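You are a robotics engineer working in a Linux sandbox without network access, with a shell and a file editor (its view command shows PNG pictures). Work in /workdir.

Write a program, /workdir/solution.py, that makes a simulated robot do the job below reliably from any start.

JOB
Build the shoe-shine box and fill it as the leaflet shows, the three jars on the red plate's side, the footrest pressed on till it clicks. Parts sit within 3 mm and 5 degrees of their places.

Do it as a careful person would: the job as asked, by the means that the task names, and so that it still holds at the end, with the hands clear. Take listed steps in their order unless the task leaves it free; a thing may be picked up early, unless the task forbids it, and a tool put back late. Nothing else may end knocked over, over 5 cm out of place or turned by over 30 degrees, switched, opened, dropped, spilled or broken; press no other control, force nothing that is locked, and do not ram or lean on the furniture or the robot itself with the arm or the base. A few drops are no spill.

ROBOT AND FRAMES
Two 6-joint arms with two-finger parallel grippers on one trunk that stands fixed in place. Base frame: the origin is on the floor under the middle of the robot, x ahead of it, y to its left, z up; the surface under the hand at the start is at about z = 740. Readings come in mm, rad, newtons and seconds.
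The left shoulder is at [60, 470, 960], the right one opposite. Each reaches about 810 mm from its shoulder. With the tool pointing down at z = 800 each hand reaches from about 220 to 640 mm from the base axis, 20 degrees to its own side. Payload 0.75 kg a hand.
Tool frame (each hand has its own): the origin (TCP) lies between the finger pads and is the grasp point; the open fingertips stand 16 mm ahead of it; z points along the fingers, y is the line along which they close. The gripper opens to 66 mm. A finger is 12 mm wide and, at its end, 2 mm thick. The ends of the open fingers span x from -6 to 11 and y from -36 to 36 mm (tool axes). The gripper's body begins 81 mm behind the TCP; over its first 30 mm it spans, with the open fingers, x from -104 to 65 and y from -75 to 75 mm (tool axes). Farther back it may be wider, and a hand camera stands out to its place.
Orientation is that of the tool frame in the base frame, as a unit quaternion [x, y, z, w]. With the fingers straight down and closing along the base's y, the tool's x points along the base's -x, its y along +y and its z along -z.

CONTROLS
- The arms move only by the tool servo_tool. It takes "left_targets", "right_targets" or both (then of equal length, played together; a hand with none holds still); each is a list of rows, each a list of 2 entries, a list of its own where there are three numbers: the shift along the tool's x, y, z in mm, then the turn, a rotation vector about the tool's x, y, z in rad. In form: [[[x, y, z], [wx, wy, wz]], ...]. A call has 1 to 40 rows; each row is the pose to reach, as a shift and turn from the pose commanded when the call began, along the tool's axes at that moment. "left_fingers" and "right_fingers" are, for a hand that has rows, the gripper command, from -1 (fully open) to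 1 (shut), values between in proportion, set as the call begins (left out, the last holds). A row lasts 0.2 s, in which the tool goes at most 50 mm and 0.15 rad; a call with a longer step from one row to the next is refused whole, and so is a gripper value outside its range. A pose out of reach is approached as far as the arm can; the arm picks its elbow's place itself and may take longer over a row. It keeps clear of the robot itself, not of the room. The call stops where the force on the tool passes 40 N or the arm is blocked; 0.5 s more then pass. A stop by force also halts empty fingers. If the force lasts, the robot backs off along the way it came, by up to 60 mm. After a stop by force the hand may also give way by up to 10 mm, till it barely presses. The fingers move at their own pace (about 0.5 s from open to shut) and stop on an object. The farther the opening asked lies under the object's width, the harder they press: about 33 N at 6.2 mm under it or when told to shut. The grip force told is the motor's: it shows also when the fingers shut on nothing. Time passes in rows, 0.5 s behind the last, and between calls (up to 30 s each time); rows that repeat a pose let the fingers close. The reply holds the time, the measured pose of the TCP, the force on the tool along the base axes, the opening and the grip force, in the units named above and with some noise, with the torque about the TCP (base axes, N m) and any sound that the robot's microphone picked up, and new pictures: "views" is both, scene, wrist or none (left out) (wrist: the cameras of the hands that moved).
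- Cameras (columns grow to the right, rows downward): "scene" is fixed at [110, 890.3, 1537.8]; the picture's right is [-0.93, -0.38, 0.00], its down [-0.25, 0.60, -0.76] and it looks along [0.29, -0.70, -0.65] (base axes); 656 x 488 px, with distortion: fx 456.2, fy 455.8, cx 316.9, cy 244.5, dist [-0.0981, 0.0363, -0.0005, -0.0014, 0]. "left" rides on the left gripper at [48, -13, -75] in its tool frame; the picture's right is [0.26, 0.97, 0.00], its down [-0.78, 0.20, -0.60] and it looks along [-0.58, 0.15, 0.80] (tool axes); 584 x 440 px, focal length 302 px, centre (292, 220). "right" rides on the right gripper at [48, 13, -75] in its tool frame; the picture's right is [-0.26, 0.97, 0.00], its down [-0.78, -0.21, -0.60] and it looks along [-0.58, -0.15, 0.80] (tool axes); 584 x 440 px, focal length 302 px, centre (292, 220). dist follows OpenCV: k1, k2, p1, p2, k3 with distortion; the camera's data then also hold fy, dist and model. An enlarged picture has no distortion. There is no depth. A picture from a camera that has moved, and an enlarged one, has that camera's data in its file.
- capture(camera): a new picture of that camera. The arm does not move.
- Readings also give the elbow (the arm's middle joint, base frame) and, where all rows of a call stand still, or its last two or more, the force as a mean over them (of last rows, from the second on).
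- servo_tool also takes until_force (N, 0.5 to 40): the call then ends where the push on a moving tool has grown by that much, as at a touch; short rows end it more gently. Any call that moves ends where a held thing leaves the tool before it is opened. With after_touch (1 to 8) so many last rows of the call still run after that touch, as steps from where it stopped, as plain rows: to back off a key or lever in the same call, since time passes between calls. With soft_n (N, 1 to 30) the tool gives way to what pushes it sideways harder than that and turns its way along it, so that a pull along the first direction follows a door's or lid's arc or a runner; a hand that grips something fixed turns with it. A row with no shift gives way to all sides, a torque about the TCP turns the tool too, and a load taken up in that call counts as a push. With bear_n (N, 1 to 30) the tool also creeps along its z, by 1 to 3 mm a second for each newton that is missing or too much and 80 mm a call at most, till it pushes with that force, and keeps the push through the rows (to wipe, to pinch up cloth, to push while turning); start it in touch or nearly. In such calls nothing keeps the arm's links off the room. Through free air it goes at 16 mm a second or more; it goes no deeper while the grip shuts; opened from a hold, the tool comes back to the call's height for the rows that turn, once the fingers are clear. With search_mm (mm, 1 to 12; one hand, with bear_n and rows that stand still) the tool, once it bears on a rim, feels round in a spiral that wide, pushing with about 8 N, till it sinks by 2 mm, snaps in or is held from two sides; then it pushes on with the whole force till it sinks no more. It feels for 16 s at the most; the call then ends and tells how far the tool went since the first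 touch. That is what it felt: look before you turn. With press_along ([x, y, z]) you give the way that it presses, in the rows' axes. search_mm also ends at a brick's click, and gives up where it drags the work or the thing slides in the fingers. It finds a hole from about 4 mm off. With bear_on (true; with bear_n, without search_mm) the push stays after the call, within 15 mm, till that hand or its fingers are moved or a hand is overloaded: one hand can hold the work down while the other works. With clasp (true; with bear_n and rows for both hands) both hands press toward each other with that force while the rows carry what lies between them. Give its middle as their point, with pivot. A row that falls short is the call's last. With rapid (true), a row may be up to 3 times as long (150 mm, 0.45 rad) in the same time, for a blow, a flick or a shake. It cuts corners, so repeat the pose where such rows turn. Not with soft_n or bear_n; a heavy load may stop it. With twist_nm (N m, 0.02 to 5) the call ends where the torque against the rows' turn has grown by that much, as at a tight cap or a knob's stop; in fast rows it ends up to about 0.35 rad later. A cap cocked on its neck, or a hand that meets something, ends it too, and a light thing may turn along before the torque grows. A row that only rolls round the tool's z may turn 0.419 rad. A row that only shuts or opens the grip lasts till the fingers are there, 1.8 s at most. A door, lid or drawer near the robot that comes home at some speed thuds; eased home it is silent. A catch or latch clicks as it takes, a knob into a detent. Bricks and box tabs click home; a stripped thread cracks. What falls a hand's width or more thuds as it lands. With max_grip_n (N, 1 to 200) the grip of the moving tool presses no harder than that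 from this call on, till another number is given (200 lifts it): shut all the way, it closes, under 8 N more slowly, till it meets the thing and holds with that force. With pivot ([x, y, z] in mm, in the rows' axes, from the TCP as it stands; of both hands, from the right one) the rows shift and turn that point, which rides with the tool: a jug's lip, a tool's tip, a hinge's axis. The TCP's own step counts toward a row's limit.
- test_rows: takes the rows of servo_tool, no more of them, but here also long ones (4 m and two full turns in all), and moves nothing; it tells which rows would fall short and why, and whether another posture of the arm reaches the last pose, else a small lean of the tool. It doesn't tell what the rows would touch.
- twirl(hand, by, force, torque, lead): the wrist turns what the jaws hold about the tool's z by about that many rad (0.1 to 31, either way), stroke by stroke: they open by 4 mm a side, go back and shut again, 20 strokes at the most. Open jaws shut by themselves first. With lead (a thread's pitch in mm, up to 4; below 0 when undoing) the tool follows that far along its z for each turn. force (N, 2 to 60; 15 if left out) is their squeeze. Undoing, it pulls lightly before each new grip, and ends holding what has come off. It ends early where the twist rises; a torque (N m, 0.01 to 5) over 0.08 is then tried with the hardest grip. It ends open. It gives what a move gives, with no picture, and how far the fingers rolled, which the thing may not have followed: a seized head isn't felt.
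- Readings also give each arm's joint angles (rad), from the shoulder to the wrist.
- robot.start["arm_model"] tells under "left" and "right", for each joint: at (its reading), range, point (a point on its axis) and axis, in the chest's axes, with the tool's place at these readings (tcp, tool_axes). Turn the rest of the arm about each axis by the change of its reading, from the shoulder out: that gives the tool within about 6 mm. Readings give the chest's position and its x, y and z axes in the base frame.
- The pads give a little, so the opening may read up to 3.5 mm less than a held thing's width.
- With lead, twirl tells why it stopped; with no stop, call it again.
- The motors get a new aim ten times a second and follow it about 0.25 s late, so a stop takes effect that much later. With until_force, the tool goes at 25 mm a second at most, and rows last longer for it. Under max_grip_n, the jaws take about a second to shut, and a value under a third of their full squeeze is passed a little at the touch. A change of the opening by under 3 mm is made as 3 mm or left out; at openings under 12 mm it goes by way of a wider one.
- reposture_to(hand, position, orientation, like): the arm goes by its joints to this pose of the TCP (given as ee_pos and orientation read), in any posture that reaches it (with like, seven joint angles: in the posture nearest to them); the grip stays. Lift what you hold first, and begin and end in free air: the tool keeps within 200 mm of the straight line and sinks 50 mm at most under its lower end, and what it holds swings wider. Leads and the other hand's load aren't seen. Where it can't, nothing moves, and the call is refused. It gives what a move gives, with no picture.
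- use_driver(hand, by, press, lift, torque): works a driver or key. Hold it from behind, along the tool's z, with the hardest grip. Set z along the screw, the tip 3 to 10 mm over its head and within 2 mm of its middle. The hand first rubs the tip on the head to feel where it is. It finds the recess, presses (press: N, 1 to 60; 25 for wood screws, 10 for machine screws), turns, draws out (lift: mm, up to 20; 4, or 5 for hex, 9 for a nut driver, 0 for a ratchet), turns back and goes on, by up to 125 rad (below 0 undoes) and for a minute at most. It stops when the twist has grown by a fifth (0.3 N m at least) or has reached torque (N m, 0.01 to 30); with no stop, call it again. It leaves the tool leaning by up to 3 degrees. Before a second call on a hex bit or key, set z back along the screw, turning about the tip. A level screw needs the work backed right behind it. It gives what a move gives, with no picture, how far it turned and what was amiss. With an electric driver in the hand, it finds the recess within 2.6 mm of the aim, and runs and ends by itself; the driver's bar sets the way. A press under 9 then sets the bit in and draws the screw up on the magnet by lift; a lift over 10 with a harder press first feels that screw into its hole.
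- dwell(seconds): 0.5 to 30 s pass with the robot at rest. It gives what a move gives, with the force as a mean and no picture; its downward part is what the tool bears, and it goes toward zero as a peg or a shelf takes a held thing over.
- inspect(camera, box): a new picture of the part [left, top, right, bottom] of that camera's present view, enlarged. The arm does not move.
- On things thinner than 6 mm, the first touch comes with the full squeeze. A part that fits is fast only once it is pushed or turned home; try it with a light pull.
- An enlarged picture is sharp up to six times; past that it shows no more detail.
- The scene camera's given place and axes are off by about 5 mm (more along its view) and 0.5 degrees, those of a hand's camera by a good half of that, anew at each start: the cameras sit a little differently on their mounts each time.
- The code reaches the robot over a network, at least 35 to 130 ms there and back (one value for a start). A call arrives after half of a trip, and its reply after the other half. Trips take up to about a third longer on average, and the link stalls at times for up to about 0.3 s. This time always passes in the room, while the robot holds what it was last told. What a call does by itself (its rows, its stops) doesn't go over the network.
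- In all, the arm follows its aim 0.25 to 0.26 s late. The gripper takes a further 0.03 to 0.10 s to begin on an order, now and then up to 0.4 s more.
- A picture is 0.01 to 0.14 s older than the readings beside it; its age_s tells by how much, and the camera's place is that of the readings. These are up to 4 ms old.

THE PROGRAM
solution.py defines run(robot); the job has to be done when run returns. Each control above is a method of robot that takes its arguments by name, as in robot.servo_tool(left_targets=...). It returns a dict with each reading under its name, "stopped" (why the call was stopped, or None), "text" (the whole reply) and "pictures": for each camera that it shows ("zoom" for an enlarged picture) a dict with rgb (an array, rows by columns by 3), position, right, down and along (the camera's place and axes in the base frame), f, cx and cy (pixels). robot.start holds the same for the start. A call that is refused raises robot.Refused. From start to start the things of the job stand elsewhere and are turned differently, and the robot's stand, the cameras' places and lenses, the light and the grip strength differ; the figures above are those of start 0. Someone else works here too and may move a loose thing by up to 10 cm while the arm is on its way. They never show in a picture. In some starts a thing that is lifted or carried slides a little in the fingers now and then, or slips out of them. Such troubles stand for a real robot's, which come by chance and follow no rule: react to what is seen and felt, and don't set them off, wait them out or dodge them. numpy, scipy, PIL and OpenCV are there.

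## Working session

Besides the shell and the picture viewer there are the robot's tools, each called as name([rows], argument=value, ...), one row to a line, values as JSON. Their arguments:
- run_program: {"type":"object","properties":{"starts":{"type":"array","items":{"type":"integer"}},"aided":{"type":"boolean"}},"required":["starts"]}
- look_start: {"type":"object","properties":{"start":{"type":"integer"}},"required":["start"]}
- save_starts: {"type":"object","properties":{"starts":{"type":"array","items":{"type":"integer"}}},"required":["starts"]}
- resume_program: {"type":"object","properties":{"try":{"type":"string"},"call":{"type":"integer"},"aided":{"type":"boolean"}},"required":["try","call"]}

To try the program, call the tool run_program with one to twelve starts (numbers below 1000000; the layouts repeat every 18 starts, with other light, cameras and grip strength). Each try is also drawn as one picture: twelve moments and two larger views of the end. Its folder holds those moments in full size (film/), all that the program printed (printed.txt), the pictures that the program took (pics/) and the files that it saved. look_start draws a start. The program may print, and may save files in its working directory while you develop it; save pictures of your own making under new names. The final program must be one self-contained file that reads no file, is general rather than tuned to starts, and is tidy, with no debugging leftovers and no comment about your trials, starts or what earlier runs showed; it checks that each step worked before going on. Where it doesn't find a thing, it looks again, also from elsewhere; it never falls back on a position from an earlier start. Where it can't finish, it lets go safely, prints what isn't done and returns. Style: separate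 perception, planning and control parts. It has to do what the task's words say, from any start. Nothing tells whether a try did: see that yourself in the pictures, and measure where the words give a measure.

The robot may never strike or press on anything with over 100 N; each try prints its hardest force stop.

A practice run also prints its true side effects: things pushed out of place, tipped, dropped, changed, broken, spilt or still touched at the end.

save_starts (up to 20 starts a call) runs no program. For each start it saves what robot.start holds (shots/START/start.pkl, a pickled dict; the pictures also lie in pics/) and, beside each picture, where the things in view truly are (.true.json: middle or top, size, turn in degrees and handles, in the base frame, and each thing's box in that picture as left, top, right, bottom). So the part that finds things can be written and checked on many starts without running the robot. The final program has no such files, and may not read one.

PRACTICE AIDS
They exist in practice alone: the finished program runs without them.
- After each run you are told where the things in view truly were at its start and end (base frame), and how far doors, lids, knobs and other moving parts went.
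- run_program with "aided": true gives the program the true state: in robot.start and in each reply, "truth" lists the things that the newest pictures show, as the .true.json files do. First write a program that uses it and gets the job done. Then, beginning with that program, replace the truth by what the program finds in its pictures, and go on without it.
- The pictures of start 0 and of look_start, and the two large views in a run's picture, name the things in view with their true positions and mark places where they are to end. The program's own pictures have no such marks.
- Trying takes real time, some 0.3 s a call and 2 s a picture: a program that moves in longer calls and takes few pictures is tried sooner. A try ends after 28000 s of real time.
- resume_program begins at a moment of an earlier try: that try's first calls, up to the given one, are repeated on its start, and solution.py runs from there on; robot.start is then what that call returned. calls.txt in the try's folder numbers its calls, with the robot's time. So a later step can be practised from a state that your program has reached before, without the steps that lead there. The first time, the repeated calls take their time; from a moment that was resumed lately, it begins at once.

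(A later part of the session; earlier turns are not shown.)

View /workdir/dev/v/a.png

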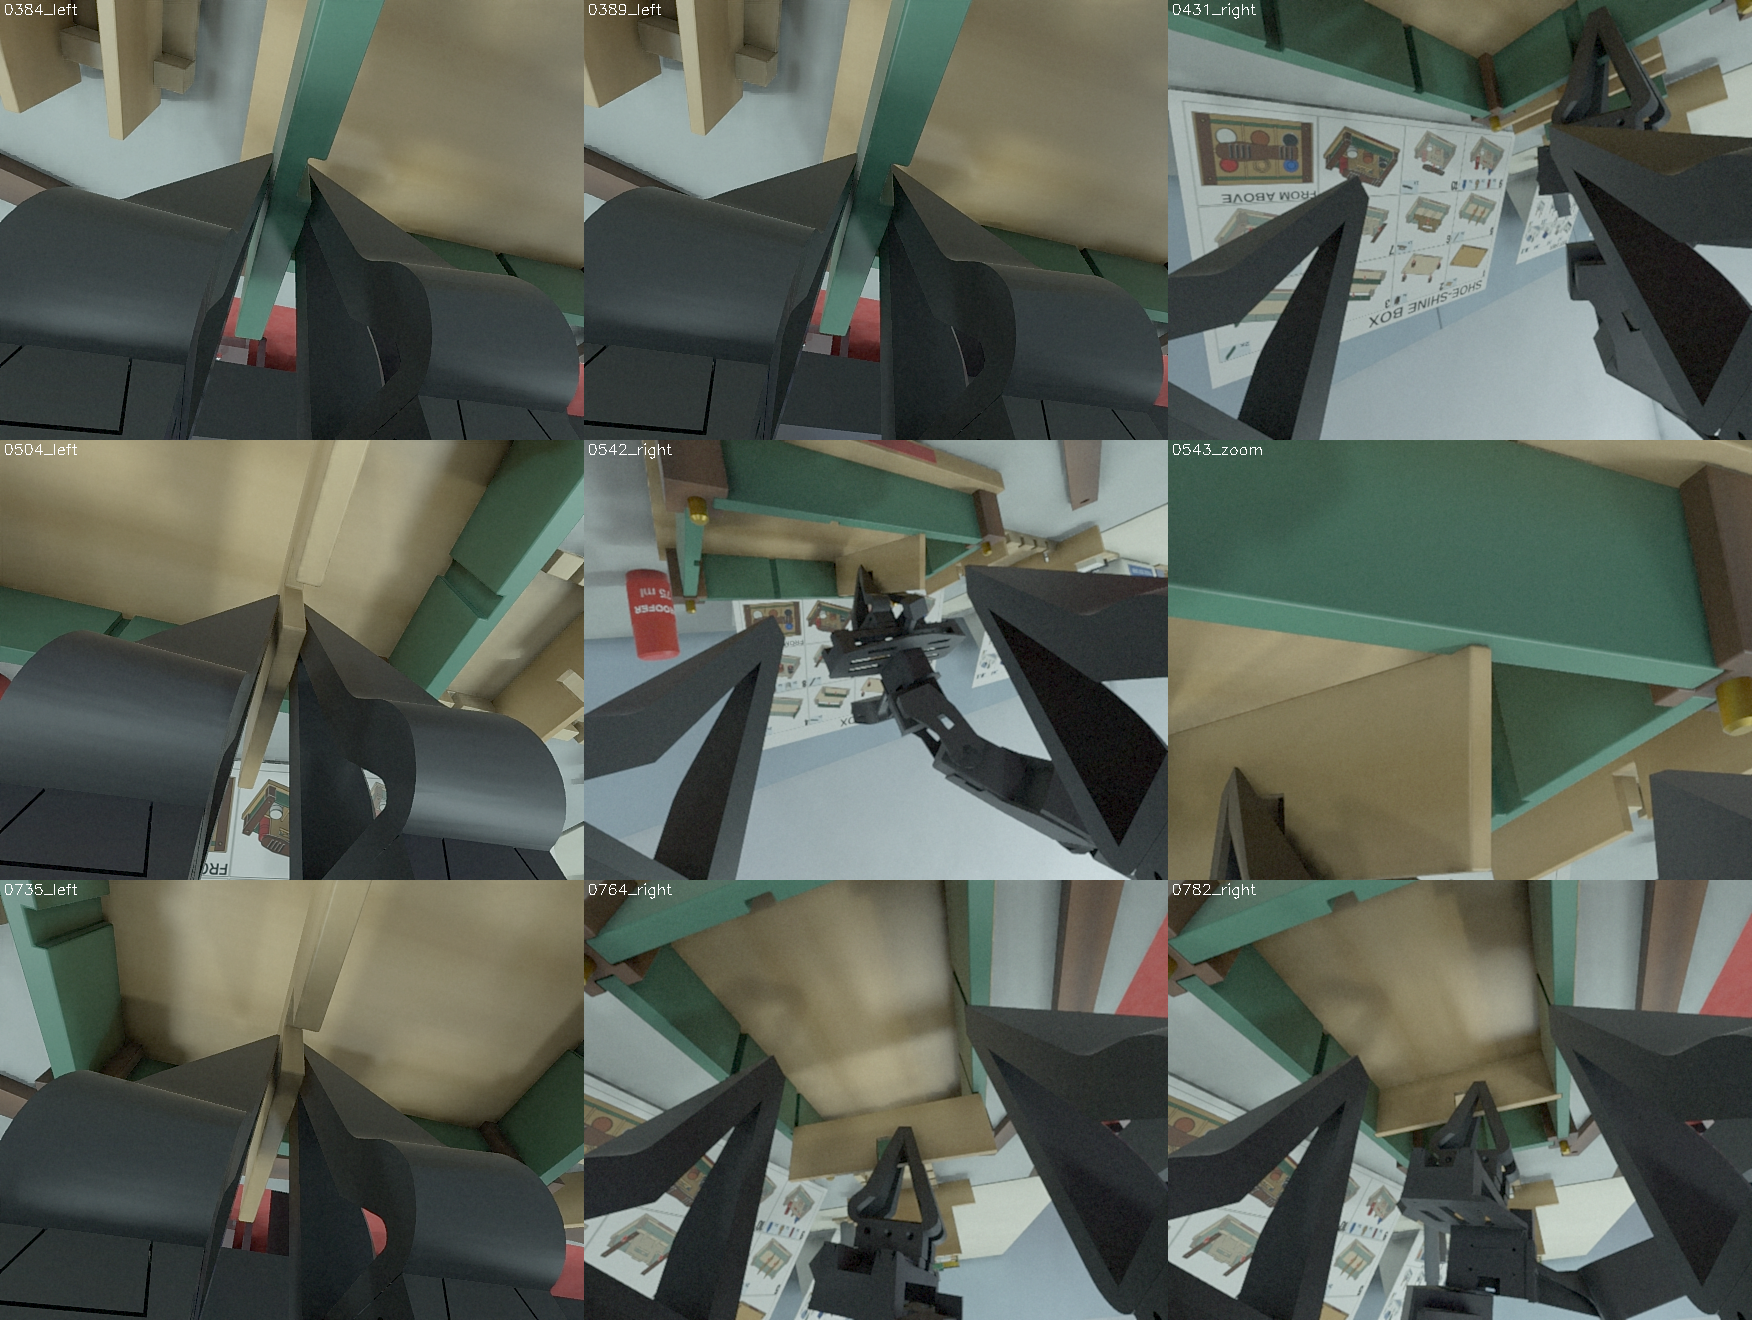

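```bash
cd /workdir; python3 - <<'E'
import glob,json,collections
for d in sorted(glob.glob('runs/*')):
    try: L=[json.loads(l) for l in open(d+'/log.jsonl')]
    except Exception as e: continue
    for i,e in enumerate(L):
        r=e['r']; s=r.get('stopped'); snd={k:v for k,v in r.items() if 'sound' in k or 'heard' in k}
        if (s and 'force' not in str(s)) or snd:
            kw=e['kw']; side='left' if 'left_targets' in kw else 'right'
            prev=[x for x in L[:i] if 'left_ee_pos' in x['r']][-1]['r']
            print(d[5:],e['n'],str(s)[:70],snd,side,prev[side+'_ee_pos'],'->',r.get(side+'_ee_pos'),prev[side+'_finger_gap'],r.get(side+'_finger_gap'),len(kw.get(side+'_targets',[])))
E
grep -v 'hover\|   at' runs/025_start23/say.txt | awk -F'[][]' '$2>786' | cut -c1-130 | awk 'NR<=42'
```

```text
020_start23 688 None {'heard': 'thud'} left [380.2, -7.4, 1029.2] -> [379.4, -8.0, 1030.4] 8.9 65.9 3
025_start23 1911 None {'heard': 'thud'} right [323.6, -450.4, 1029.6] -> [323.2, -450.5, 1029.7] 45.6 65.5 3
025_start23 2049 None {'heard': 'thud'} right [328.0, -450.5, 1029.1] -> [328.0, -450.3, 1029.2] 45.4 65.9 3
[798] place
[808] divider [-1.2  1.  50.8 -1.5  0.8 42.6] [ 1.4 -1.9  2.7] hand [ -10.8    0.1   36.8    0.2 -165.    -0.5]
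[812] divider [ 1.2  0.3 42.9  1.   0.4 34.3] [ 0.9 -2.4  2.7] hand [ -10.8    0.1   36.8    0.2 -165.    -0.6]
[814] divider [ 0.7  0.3 32.2  0.7  1.1 28.7] [ 1.3 -1.5  3.1] hand [ -10.7    0.1   36.8    0.  -165.1   -0.7]
[816] divider [ 0.8  0.  22.6  0.8  0.7 22. ] [ 2.7 -1.5  3.2] hand [ -10.7    0.1   36.7    0.1 -165.1   -0.7]
[819] divider [ 1.2  0.3 13.3  1.2  0.6 12.8] [ 0.7 -1.7  2.8] hand [ -10.7    0.1   36.8    0.  -165.    -0.7]
[821] divider [1.4 0.3 4.3 1.4 0.7 6.1] [ 3.1 -1.4  3. ] hand [ -10.9    0.1   36.5    0.2 -165.5   -0.7]
[825] divider [ 1.1 -0.1 -1.1  1.1 -0.4  0.2] [-2.5  3.5  9.2] hand [ -11.     0.2   36.5    0.  -165.6   -0.4]
[829] CHECKPOINT divider[ 0.8  0.8 -0.4 -0.1 -0.6 -0.6] cpu 31 t=1133
[829] pick handle board left [  0.     0.   120.     0.     3.14   0.  ]
[840] place
[850] handle board [ 3.6  0.2 46.7  3.6 -0.2 46.5] [0.5 0.2 2.8] hand [ -4.9  -0.1 119.3  -0.2 178.2   0.2]
[854] handle board [ 2.8  0.4 45.7  2.8  1.4 46.9] [12.4 -9.7  1.3] hand [ -9.3   0.4 119.1   0.1 176.   -0.2]
[863] handle board [-1.3 -0.3 50.7 -1.4 -1.4 42. ] [-4.6  2.4  1.1] hand [ -9.3   0.1 118.9  -0.1 175.8   0. ]
[873] handle board [-0.9 -0.5 46.  -1.4 -1.8 31.1] [ 3.  -3.9  5. ] hand [ -6.   -0.3 119.1  -0.3 177.5   0.4]
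[888] handle board [-0.1 -0.4 42.2 -0.3 -1.  32.7] [10.6 -9.9 -0.2] hand [ -4.1   0.4 119.2  -0.1 178.6  -0.2]
[891] handle board [-0.4 -0.9 27.8 -0.4 -0.7 23.7] [12.  -9.4 -0.8] hand [ -4.2   0.4 119.3  -0.1 178.6  -0.2]
[894] handle board [-0.2 -1.  15.7 -0.2 -0.4 15.2] [ 9.9 -9.9 -1.9] hand [ -4.2   0.6 119.3   0.  178.6  -0.3]
[897] handle board [-0.7 -0.8  6.3 -0.7 -0.2  5.4] [ 1.8 -2.   2.4] hand [ -4.1   0.6 119.2   0.  178.6  -0.4]
[902] handle board [-0.2 -0.6 -0.5 -0.2  0.2  0.6] [ 3.7 -1.4 14.8] hand [ -4.6  -1.1 119.3  -0.  178.3   1. ]
[906] CHECKPOINT handle board[-0.6  2.   0.5  1.5 -0.3 -0.1] cpu 36 t=1220
[906] pick rail left [-28.75   0.    20.01   3.11  -0.     0.41]
[918] place
[932] rail [ 2.9 -3.  12.3  2.9 -1.8 13.7] [-2.9  0.6 18.5] hand [  22.3    0.1   26.8 -178.2   -0.1  -25.1]
[941] rail [ 3.6 -1.8 12.   3.6 -1.8 13.3] [-1.9  0.1 20. ] hand [  22.     0.1   26.9 -178.     0.   -26.1]
[949] rail [ 3.6 -1.  11.8  3.6 -2.  12.9] [-3.2  1.6 17. ] hand [  21.7    0.1   27.1 -177.9    0.   -27.1]
[961] rail [ 3.5 -1.9 13.1  3.5 -0.6 12.4] [-3.1  2.2 16.3] hand [ 22.8  -0.5  26.9 176.6  -1.4  29.2]
[973] rail [ 2.  -0.8 12.9  1.9 -5.  13.1] [-3.7  2.1 16.5] hand [ 22.1   0.1  27.3 176.6  -0.3  31. ]
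[980] rail [ 2.6 -3.1 12.4  2.5 -3.6 12.9] [-4.6  1.2 19.9] hand [ 21.6  -0.   27.5 176.5  -0.9  32.5]
[996] rail [ 3.4 -0.8 12.2  3.4 -1.6 12.8] [-4.1  2.  19.1] hand [ 21.2  -0.1  27.8 176.6  -1.   33.9]
[1005] rail [ 4.1 -2.4 12.4  4.1 -2.4 13. ] [-6.3  3.5 13.9] hand [ 20.9  -0.   28.  176.3  -0.9  35.5]
[1013] rail [ 4.2 -1.2 12.1  4.2 -3.4 12.9] [-5.6  3.3 14.9] hand [ 20.6   0.   28.2 176.   -0.6  37.1]
[1026] rail [ 2.9 -2.  12.3  2.9 -2.2 12.9] [-3.   1.2 16. ] hand [ 20.2   0.   28.6 175.7  -0.4  38.8]
[1033] rail [ 2.6 -2.5 12.   2.6 -3.7 12.8] [-3.1  1.6 15.2] hand [ 19.8   0.1  28.8 175.5  -0.3  40.1]
[1040] rail [ 4.1 -2.1 12.2  4.1 -2.9 12.9] [-5.   1.1 16.7] hand [ 19.5   0.1  29.  175.1  -0.2  41.8]
[1053] rail [ 2.7 -2.6 12.   2.7 -0.6 12.1] [-6.2  3.1 15. ] hand [ 19.   -0.4  29.5 173.8  -1.5  43.3]
[1061] rail [ 4.3 -2.7 11.8  4.3 -3.5 12.4] [-0.3  0.2 16.5] hand [ 18.8   0.2  29.5 173.7  -0.4  44.7]
[1061] SETBACK the rail does not go in
[1062] place
[1078] rail [ 0.7 -0.6 11.6  0.7 -0.7 11.9] [ 3.  -0.8 16. ] hand [ 18.6   0.3  29.6   0.1 151.   -0.6]
[1085] rail [ 0.6 -0.  11.1  0.6 -0.1 11.6] [ 8.6 -1.4 17.3] hand [ 18.6   0.3  29.6   0.1 151.1  -0.6]
[1096] rail [ 0.5  0.1 11.3  0.5 -0.6 11.5] [-8.1  3.7 11.2] hand [ 18.4   0.3  29.7   0.1 150.9  -0.5]
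```

```bash
cd /workdir; python3 - <<'E'
import glob,json,collections
C=collections.Counter()
for d in sorted(glob.glob('runs/*')):
    try: L=[json.loads(l) for l in open(d+'/log.jsonl')]
    except Exception as e: continue
    prev=None; since=0
    for i,e in enumerate(L):
        r=e['r']; C[str(r.get('stopped'))[:60]]+=1
        for k in r:
            if not k.startswith(('left','right')): C['key '+k]+=1
        if 'left_ee_pos' not in r: continue
        if prev:
          for side in('left','right'):
            if side+'_fingers' in e['kw']: since=(e['n'],r[side+'_ee_pos'],r['t'])
            elif prev[side+'_finger_gap']>2.5 and r[side+'_finger_gap']<0.4*prev[side+'_finger_gap']:
                print(d[5:],e['n'],side,prev[side+'_ee_pos'],'->',r[side+'_ee_pos'],prev[side+'_finger_gap'],r[side+'_finger_gap'],len(e['kw'].get(side+'_targets',[])),prev['t'],r['t'],'gripped',since,r['text'][:150].replace('\n','|'))
        prev=r
print(C)
E
python3 dev/show.py 25 23 1 3 $(ls runs/025_start23/p09[2-6]*.png | xargs -n1 basename | cut -c2-5 | head -9 | sed 's/^0//' | tr '\n' ' ')
```

```text
Counter({'key stopped': 6670, 'key pics': 6670, 'None': 6669, 'key text': 5203, 'key t': 5110, 'key chest position': 5110, 'key chest axes': 5110, 'key taken': 1405, 'key truth': 691, 'key 4.00 times; it has an f, cx and cy of its own': 76, 'key 2.00 times; it has an f, cx and cy of its own': 24, 'key arm_model': 15, 'key 3.50 times; it has an f, cx and cy of its own': 9, 'key 2.99 times; it has an f, cx and cy of its own': 5, 'key 3.89 times; it has an f, cx and cy of its own': 5, 'key 2.20 times; it has an f, cx and cy of its own': 4, 'key 2.50 times; it has an f, cx and cy of its own': 3, 'key 3.86 times; it has an f, cx and cy of its own': 3, 'key 3.84 times; it has an f, cx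 and cy of its own': 3, 'key heard': 3, 'key 3.63 times; it has an f, cx and cy of its own': 2, 'key 3.33 times; it has an f, cx and cy of its own': 2, 'key 3.30 times; it has an f, cx and cy of its own': 2, 'key 3.92 times; it has an f, cx and cy of its own': 2, 'key 3.96 times; it has an f, cx and cy of its own': 2, 'key 3.82 times; it has an f, cx and cy of its own': 2, 'key 3.95 times; it has an f, cx and cy of its own': 2, 'key 0.93 times; it has an f, cx and cy of its own': 1, 'stopped in row 11 (left hand): the force on the tool changed': 1, 'key stopped in row 11 (left hand)': 1, 'key 5.84 times; it has an f, cx and cy of its own': 1, 'key 5.69 times; it has an f, cx and cy of its own': 1, 'key 5.70 times; it has an f, cx and cy of its own': 1, 'key 5.58 times; it has an f, cx and cy of its own': 1, 'key 3.73 times; it has an f, cx and cy of its own': 1, 'key 3.32 times; it has an f, cx and cy of its own': 1, 'key 3.31 times; it has an f, cx and cy of its own': 1, 'key 2.79 times; it has an f, cx and cy of its own': 1, 'key 3.83 times; it has an f, cx and cy of its own': 1, 'key 3.49 times; it has an f, cx and cy of its own': 1, 'key 3.79 times; it has an f, cx and cy of its own': 1, 'key 3.17 times; it has an f, cx and cy of its own': 1, 'key 3.41 times; it has an f, cx and cy of its own': 1})
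```

View /workdir/dev/v/a.png

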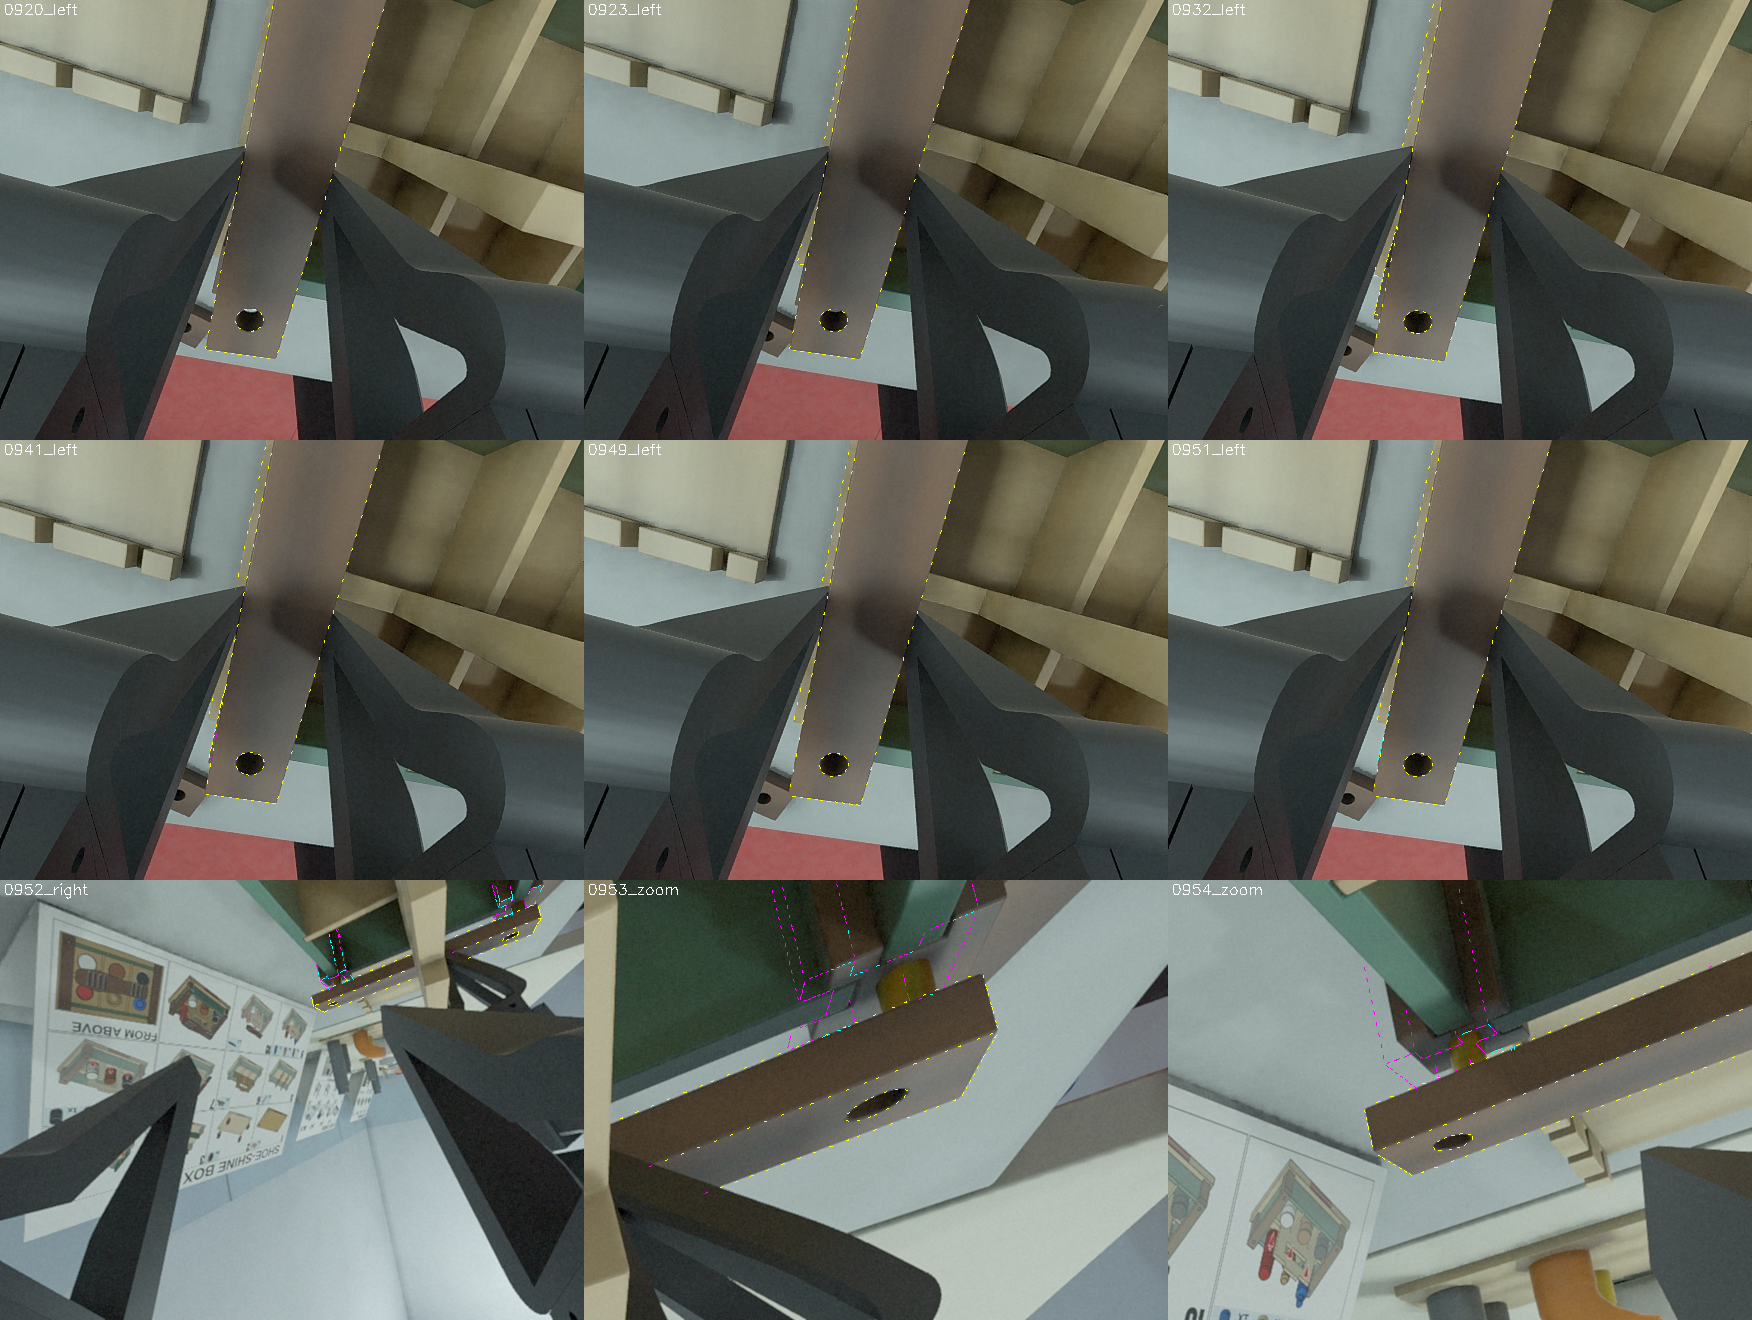

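```bash
cd /workdir; grep -H "SETBACK" runs/*/say.txt | grep -v "no way" | cut -c1-120 | head -20; grep -l "left the\|leaves\|no longer\|slip" runs/*/log.jsonl runs/*/calls.txt runs/*/printed.txt 2>/dev/null | head; ls runs
```

```text
runs/020_start23/say.txt:[510] SETBACK the short panel does not go in
runs/020_start23/say.txt:[682] SETBACK the short panel does not go in
runs/020_start23/say.txt:[687] SETBACK the short panel is not where it was
runs/020_start23/say.txt:[710] SETBACK the short panel is not where it was
runs/020_start25/say.txt:[143] SETBACK the corner post is not where it was
runs/020_start25/say.txt:[226] SETBACK the corner post does not go down
runs/020_start25/say.txt:[233] SETBACK the corner post does not go down
runs/020_start25/say.txt:[240] SETBACK the corner post does not go down
runs/025_start23/say.txt:[685] SETBACK the divider does not go in
runs/025_start23/say.txt:[1061] SETBACK the rail does not go in
runs/025_start23/say.txt:[1222] SETBACK the rail does not go in
runs/025_start23/say.txt:[1377] SETBACK the rail does not go in
runs/025_start23/say.txt:[1538] SETBACK the rail does not go in
runs/025_start23/say.txt:[1780] SETBACK the rail does not go in
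runs/025_start23/say.txt:[1899] SETBACK the brown jar is not where it was
runs/025_start23/say.txt:[1970] SETBACK the white jar is not where it was
runs/025_start23/say.txt:[2044] SETBACK the white jar is not where it was
002_start1
003_start15
004_start0
005_start12
006_start17
007_start17
008_start17
009_start17
010_start12
011_start12
011_start17
012_start12
012_start17
012_start3
012_start5
012_start7
012_start9
013_start100
013_start101
013_start102
013_start103
013_start104
013_start105
013_start106
013_start107
013_start108
013_start109
013_start110
013_start111
014_start100
015_start114
015_start117
016_start114
017_start114
018_start114
019_start114
020_start22
020_start23
020_start25
020_start26
021_start23
022_start23
023_start23
024_start23
025_start23
scenes
```

```bash
cd /workdir; for r in 015_start114 015_start117 016_start114 017_start114; do echo == $r; ls runs/$r | grep -v '^p[0-9]' | tr '\n' ' '; tail -5 runs/$r/printed.txt | cut -c1-250; done; python3 - <<'E'
import glob,json
for d in sorted(glob.glob('runs/01[4-9]*')+glob.glob('runs/020*')):
    try: L=[json.loads(l) for l in open(d+'/log.jsonl')]
    except Exception as e: continue
    prev=None; shut={'left':0,'right':0}
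    for e in L:
        r=e['r']
        if 'left_ee_pos' not in r: continue
        for side in shut:
            if side+'_fingers' in e['kw']: shut[side]=(e['kw'][side+'_fingers']==1)and(r[side+'_finger_gap'],r[side+'_ee_pos'],r['t'])
            elif shut[side] and r[side+'_finger_gap']<shut[side][0]-3:
                print(d[5:],e['n'],side,shut[side],r[side+'_ee_pos'],r[side+'_finger_gap'],r['t'],len(e['kw'].get(side+'_targets',[])),r['text'][:100].replace('\n','|')); shut[side]=0
E
```

```text
== 015_start114
calls.txt ck0048.pkl edges.pkl film film.png log.jsonl pics printed.txt say.txt see.txt solution.py survey.pkl {} [0.2  0.04]
== 015_start117
calls.txt ck0048.pkl edges.pkl film film.png log.jsonl pics printed.txt say.txt see.txt solution.py survey.pkl {} [0.2  0.13]
== 016_start114
calls.txt film film.png log.jsonl pics printed.txt say.txt solution.py Traceback (most recent call last):
  File "solution.py", line 1871, in run
    (c,arm,g),b=min([o for o in opts if o[0]],key=lambda o:o[0][0]); other=M.rig.other(arm)
                ~~~^^^^^^^^^^^^^^^^^^^^^^^^^^^^^^^^^^^^^^^^^^^^^^^^
ValueError: min() iterable argument is empty
== 017_start114
calls.txt ck0072.pkl edges.pkl film film.png log.jsonl pics printed.txt say.txt see.txt solution.py 
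```

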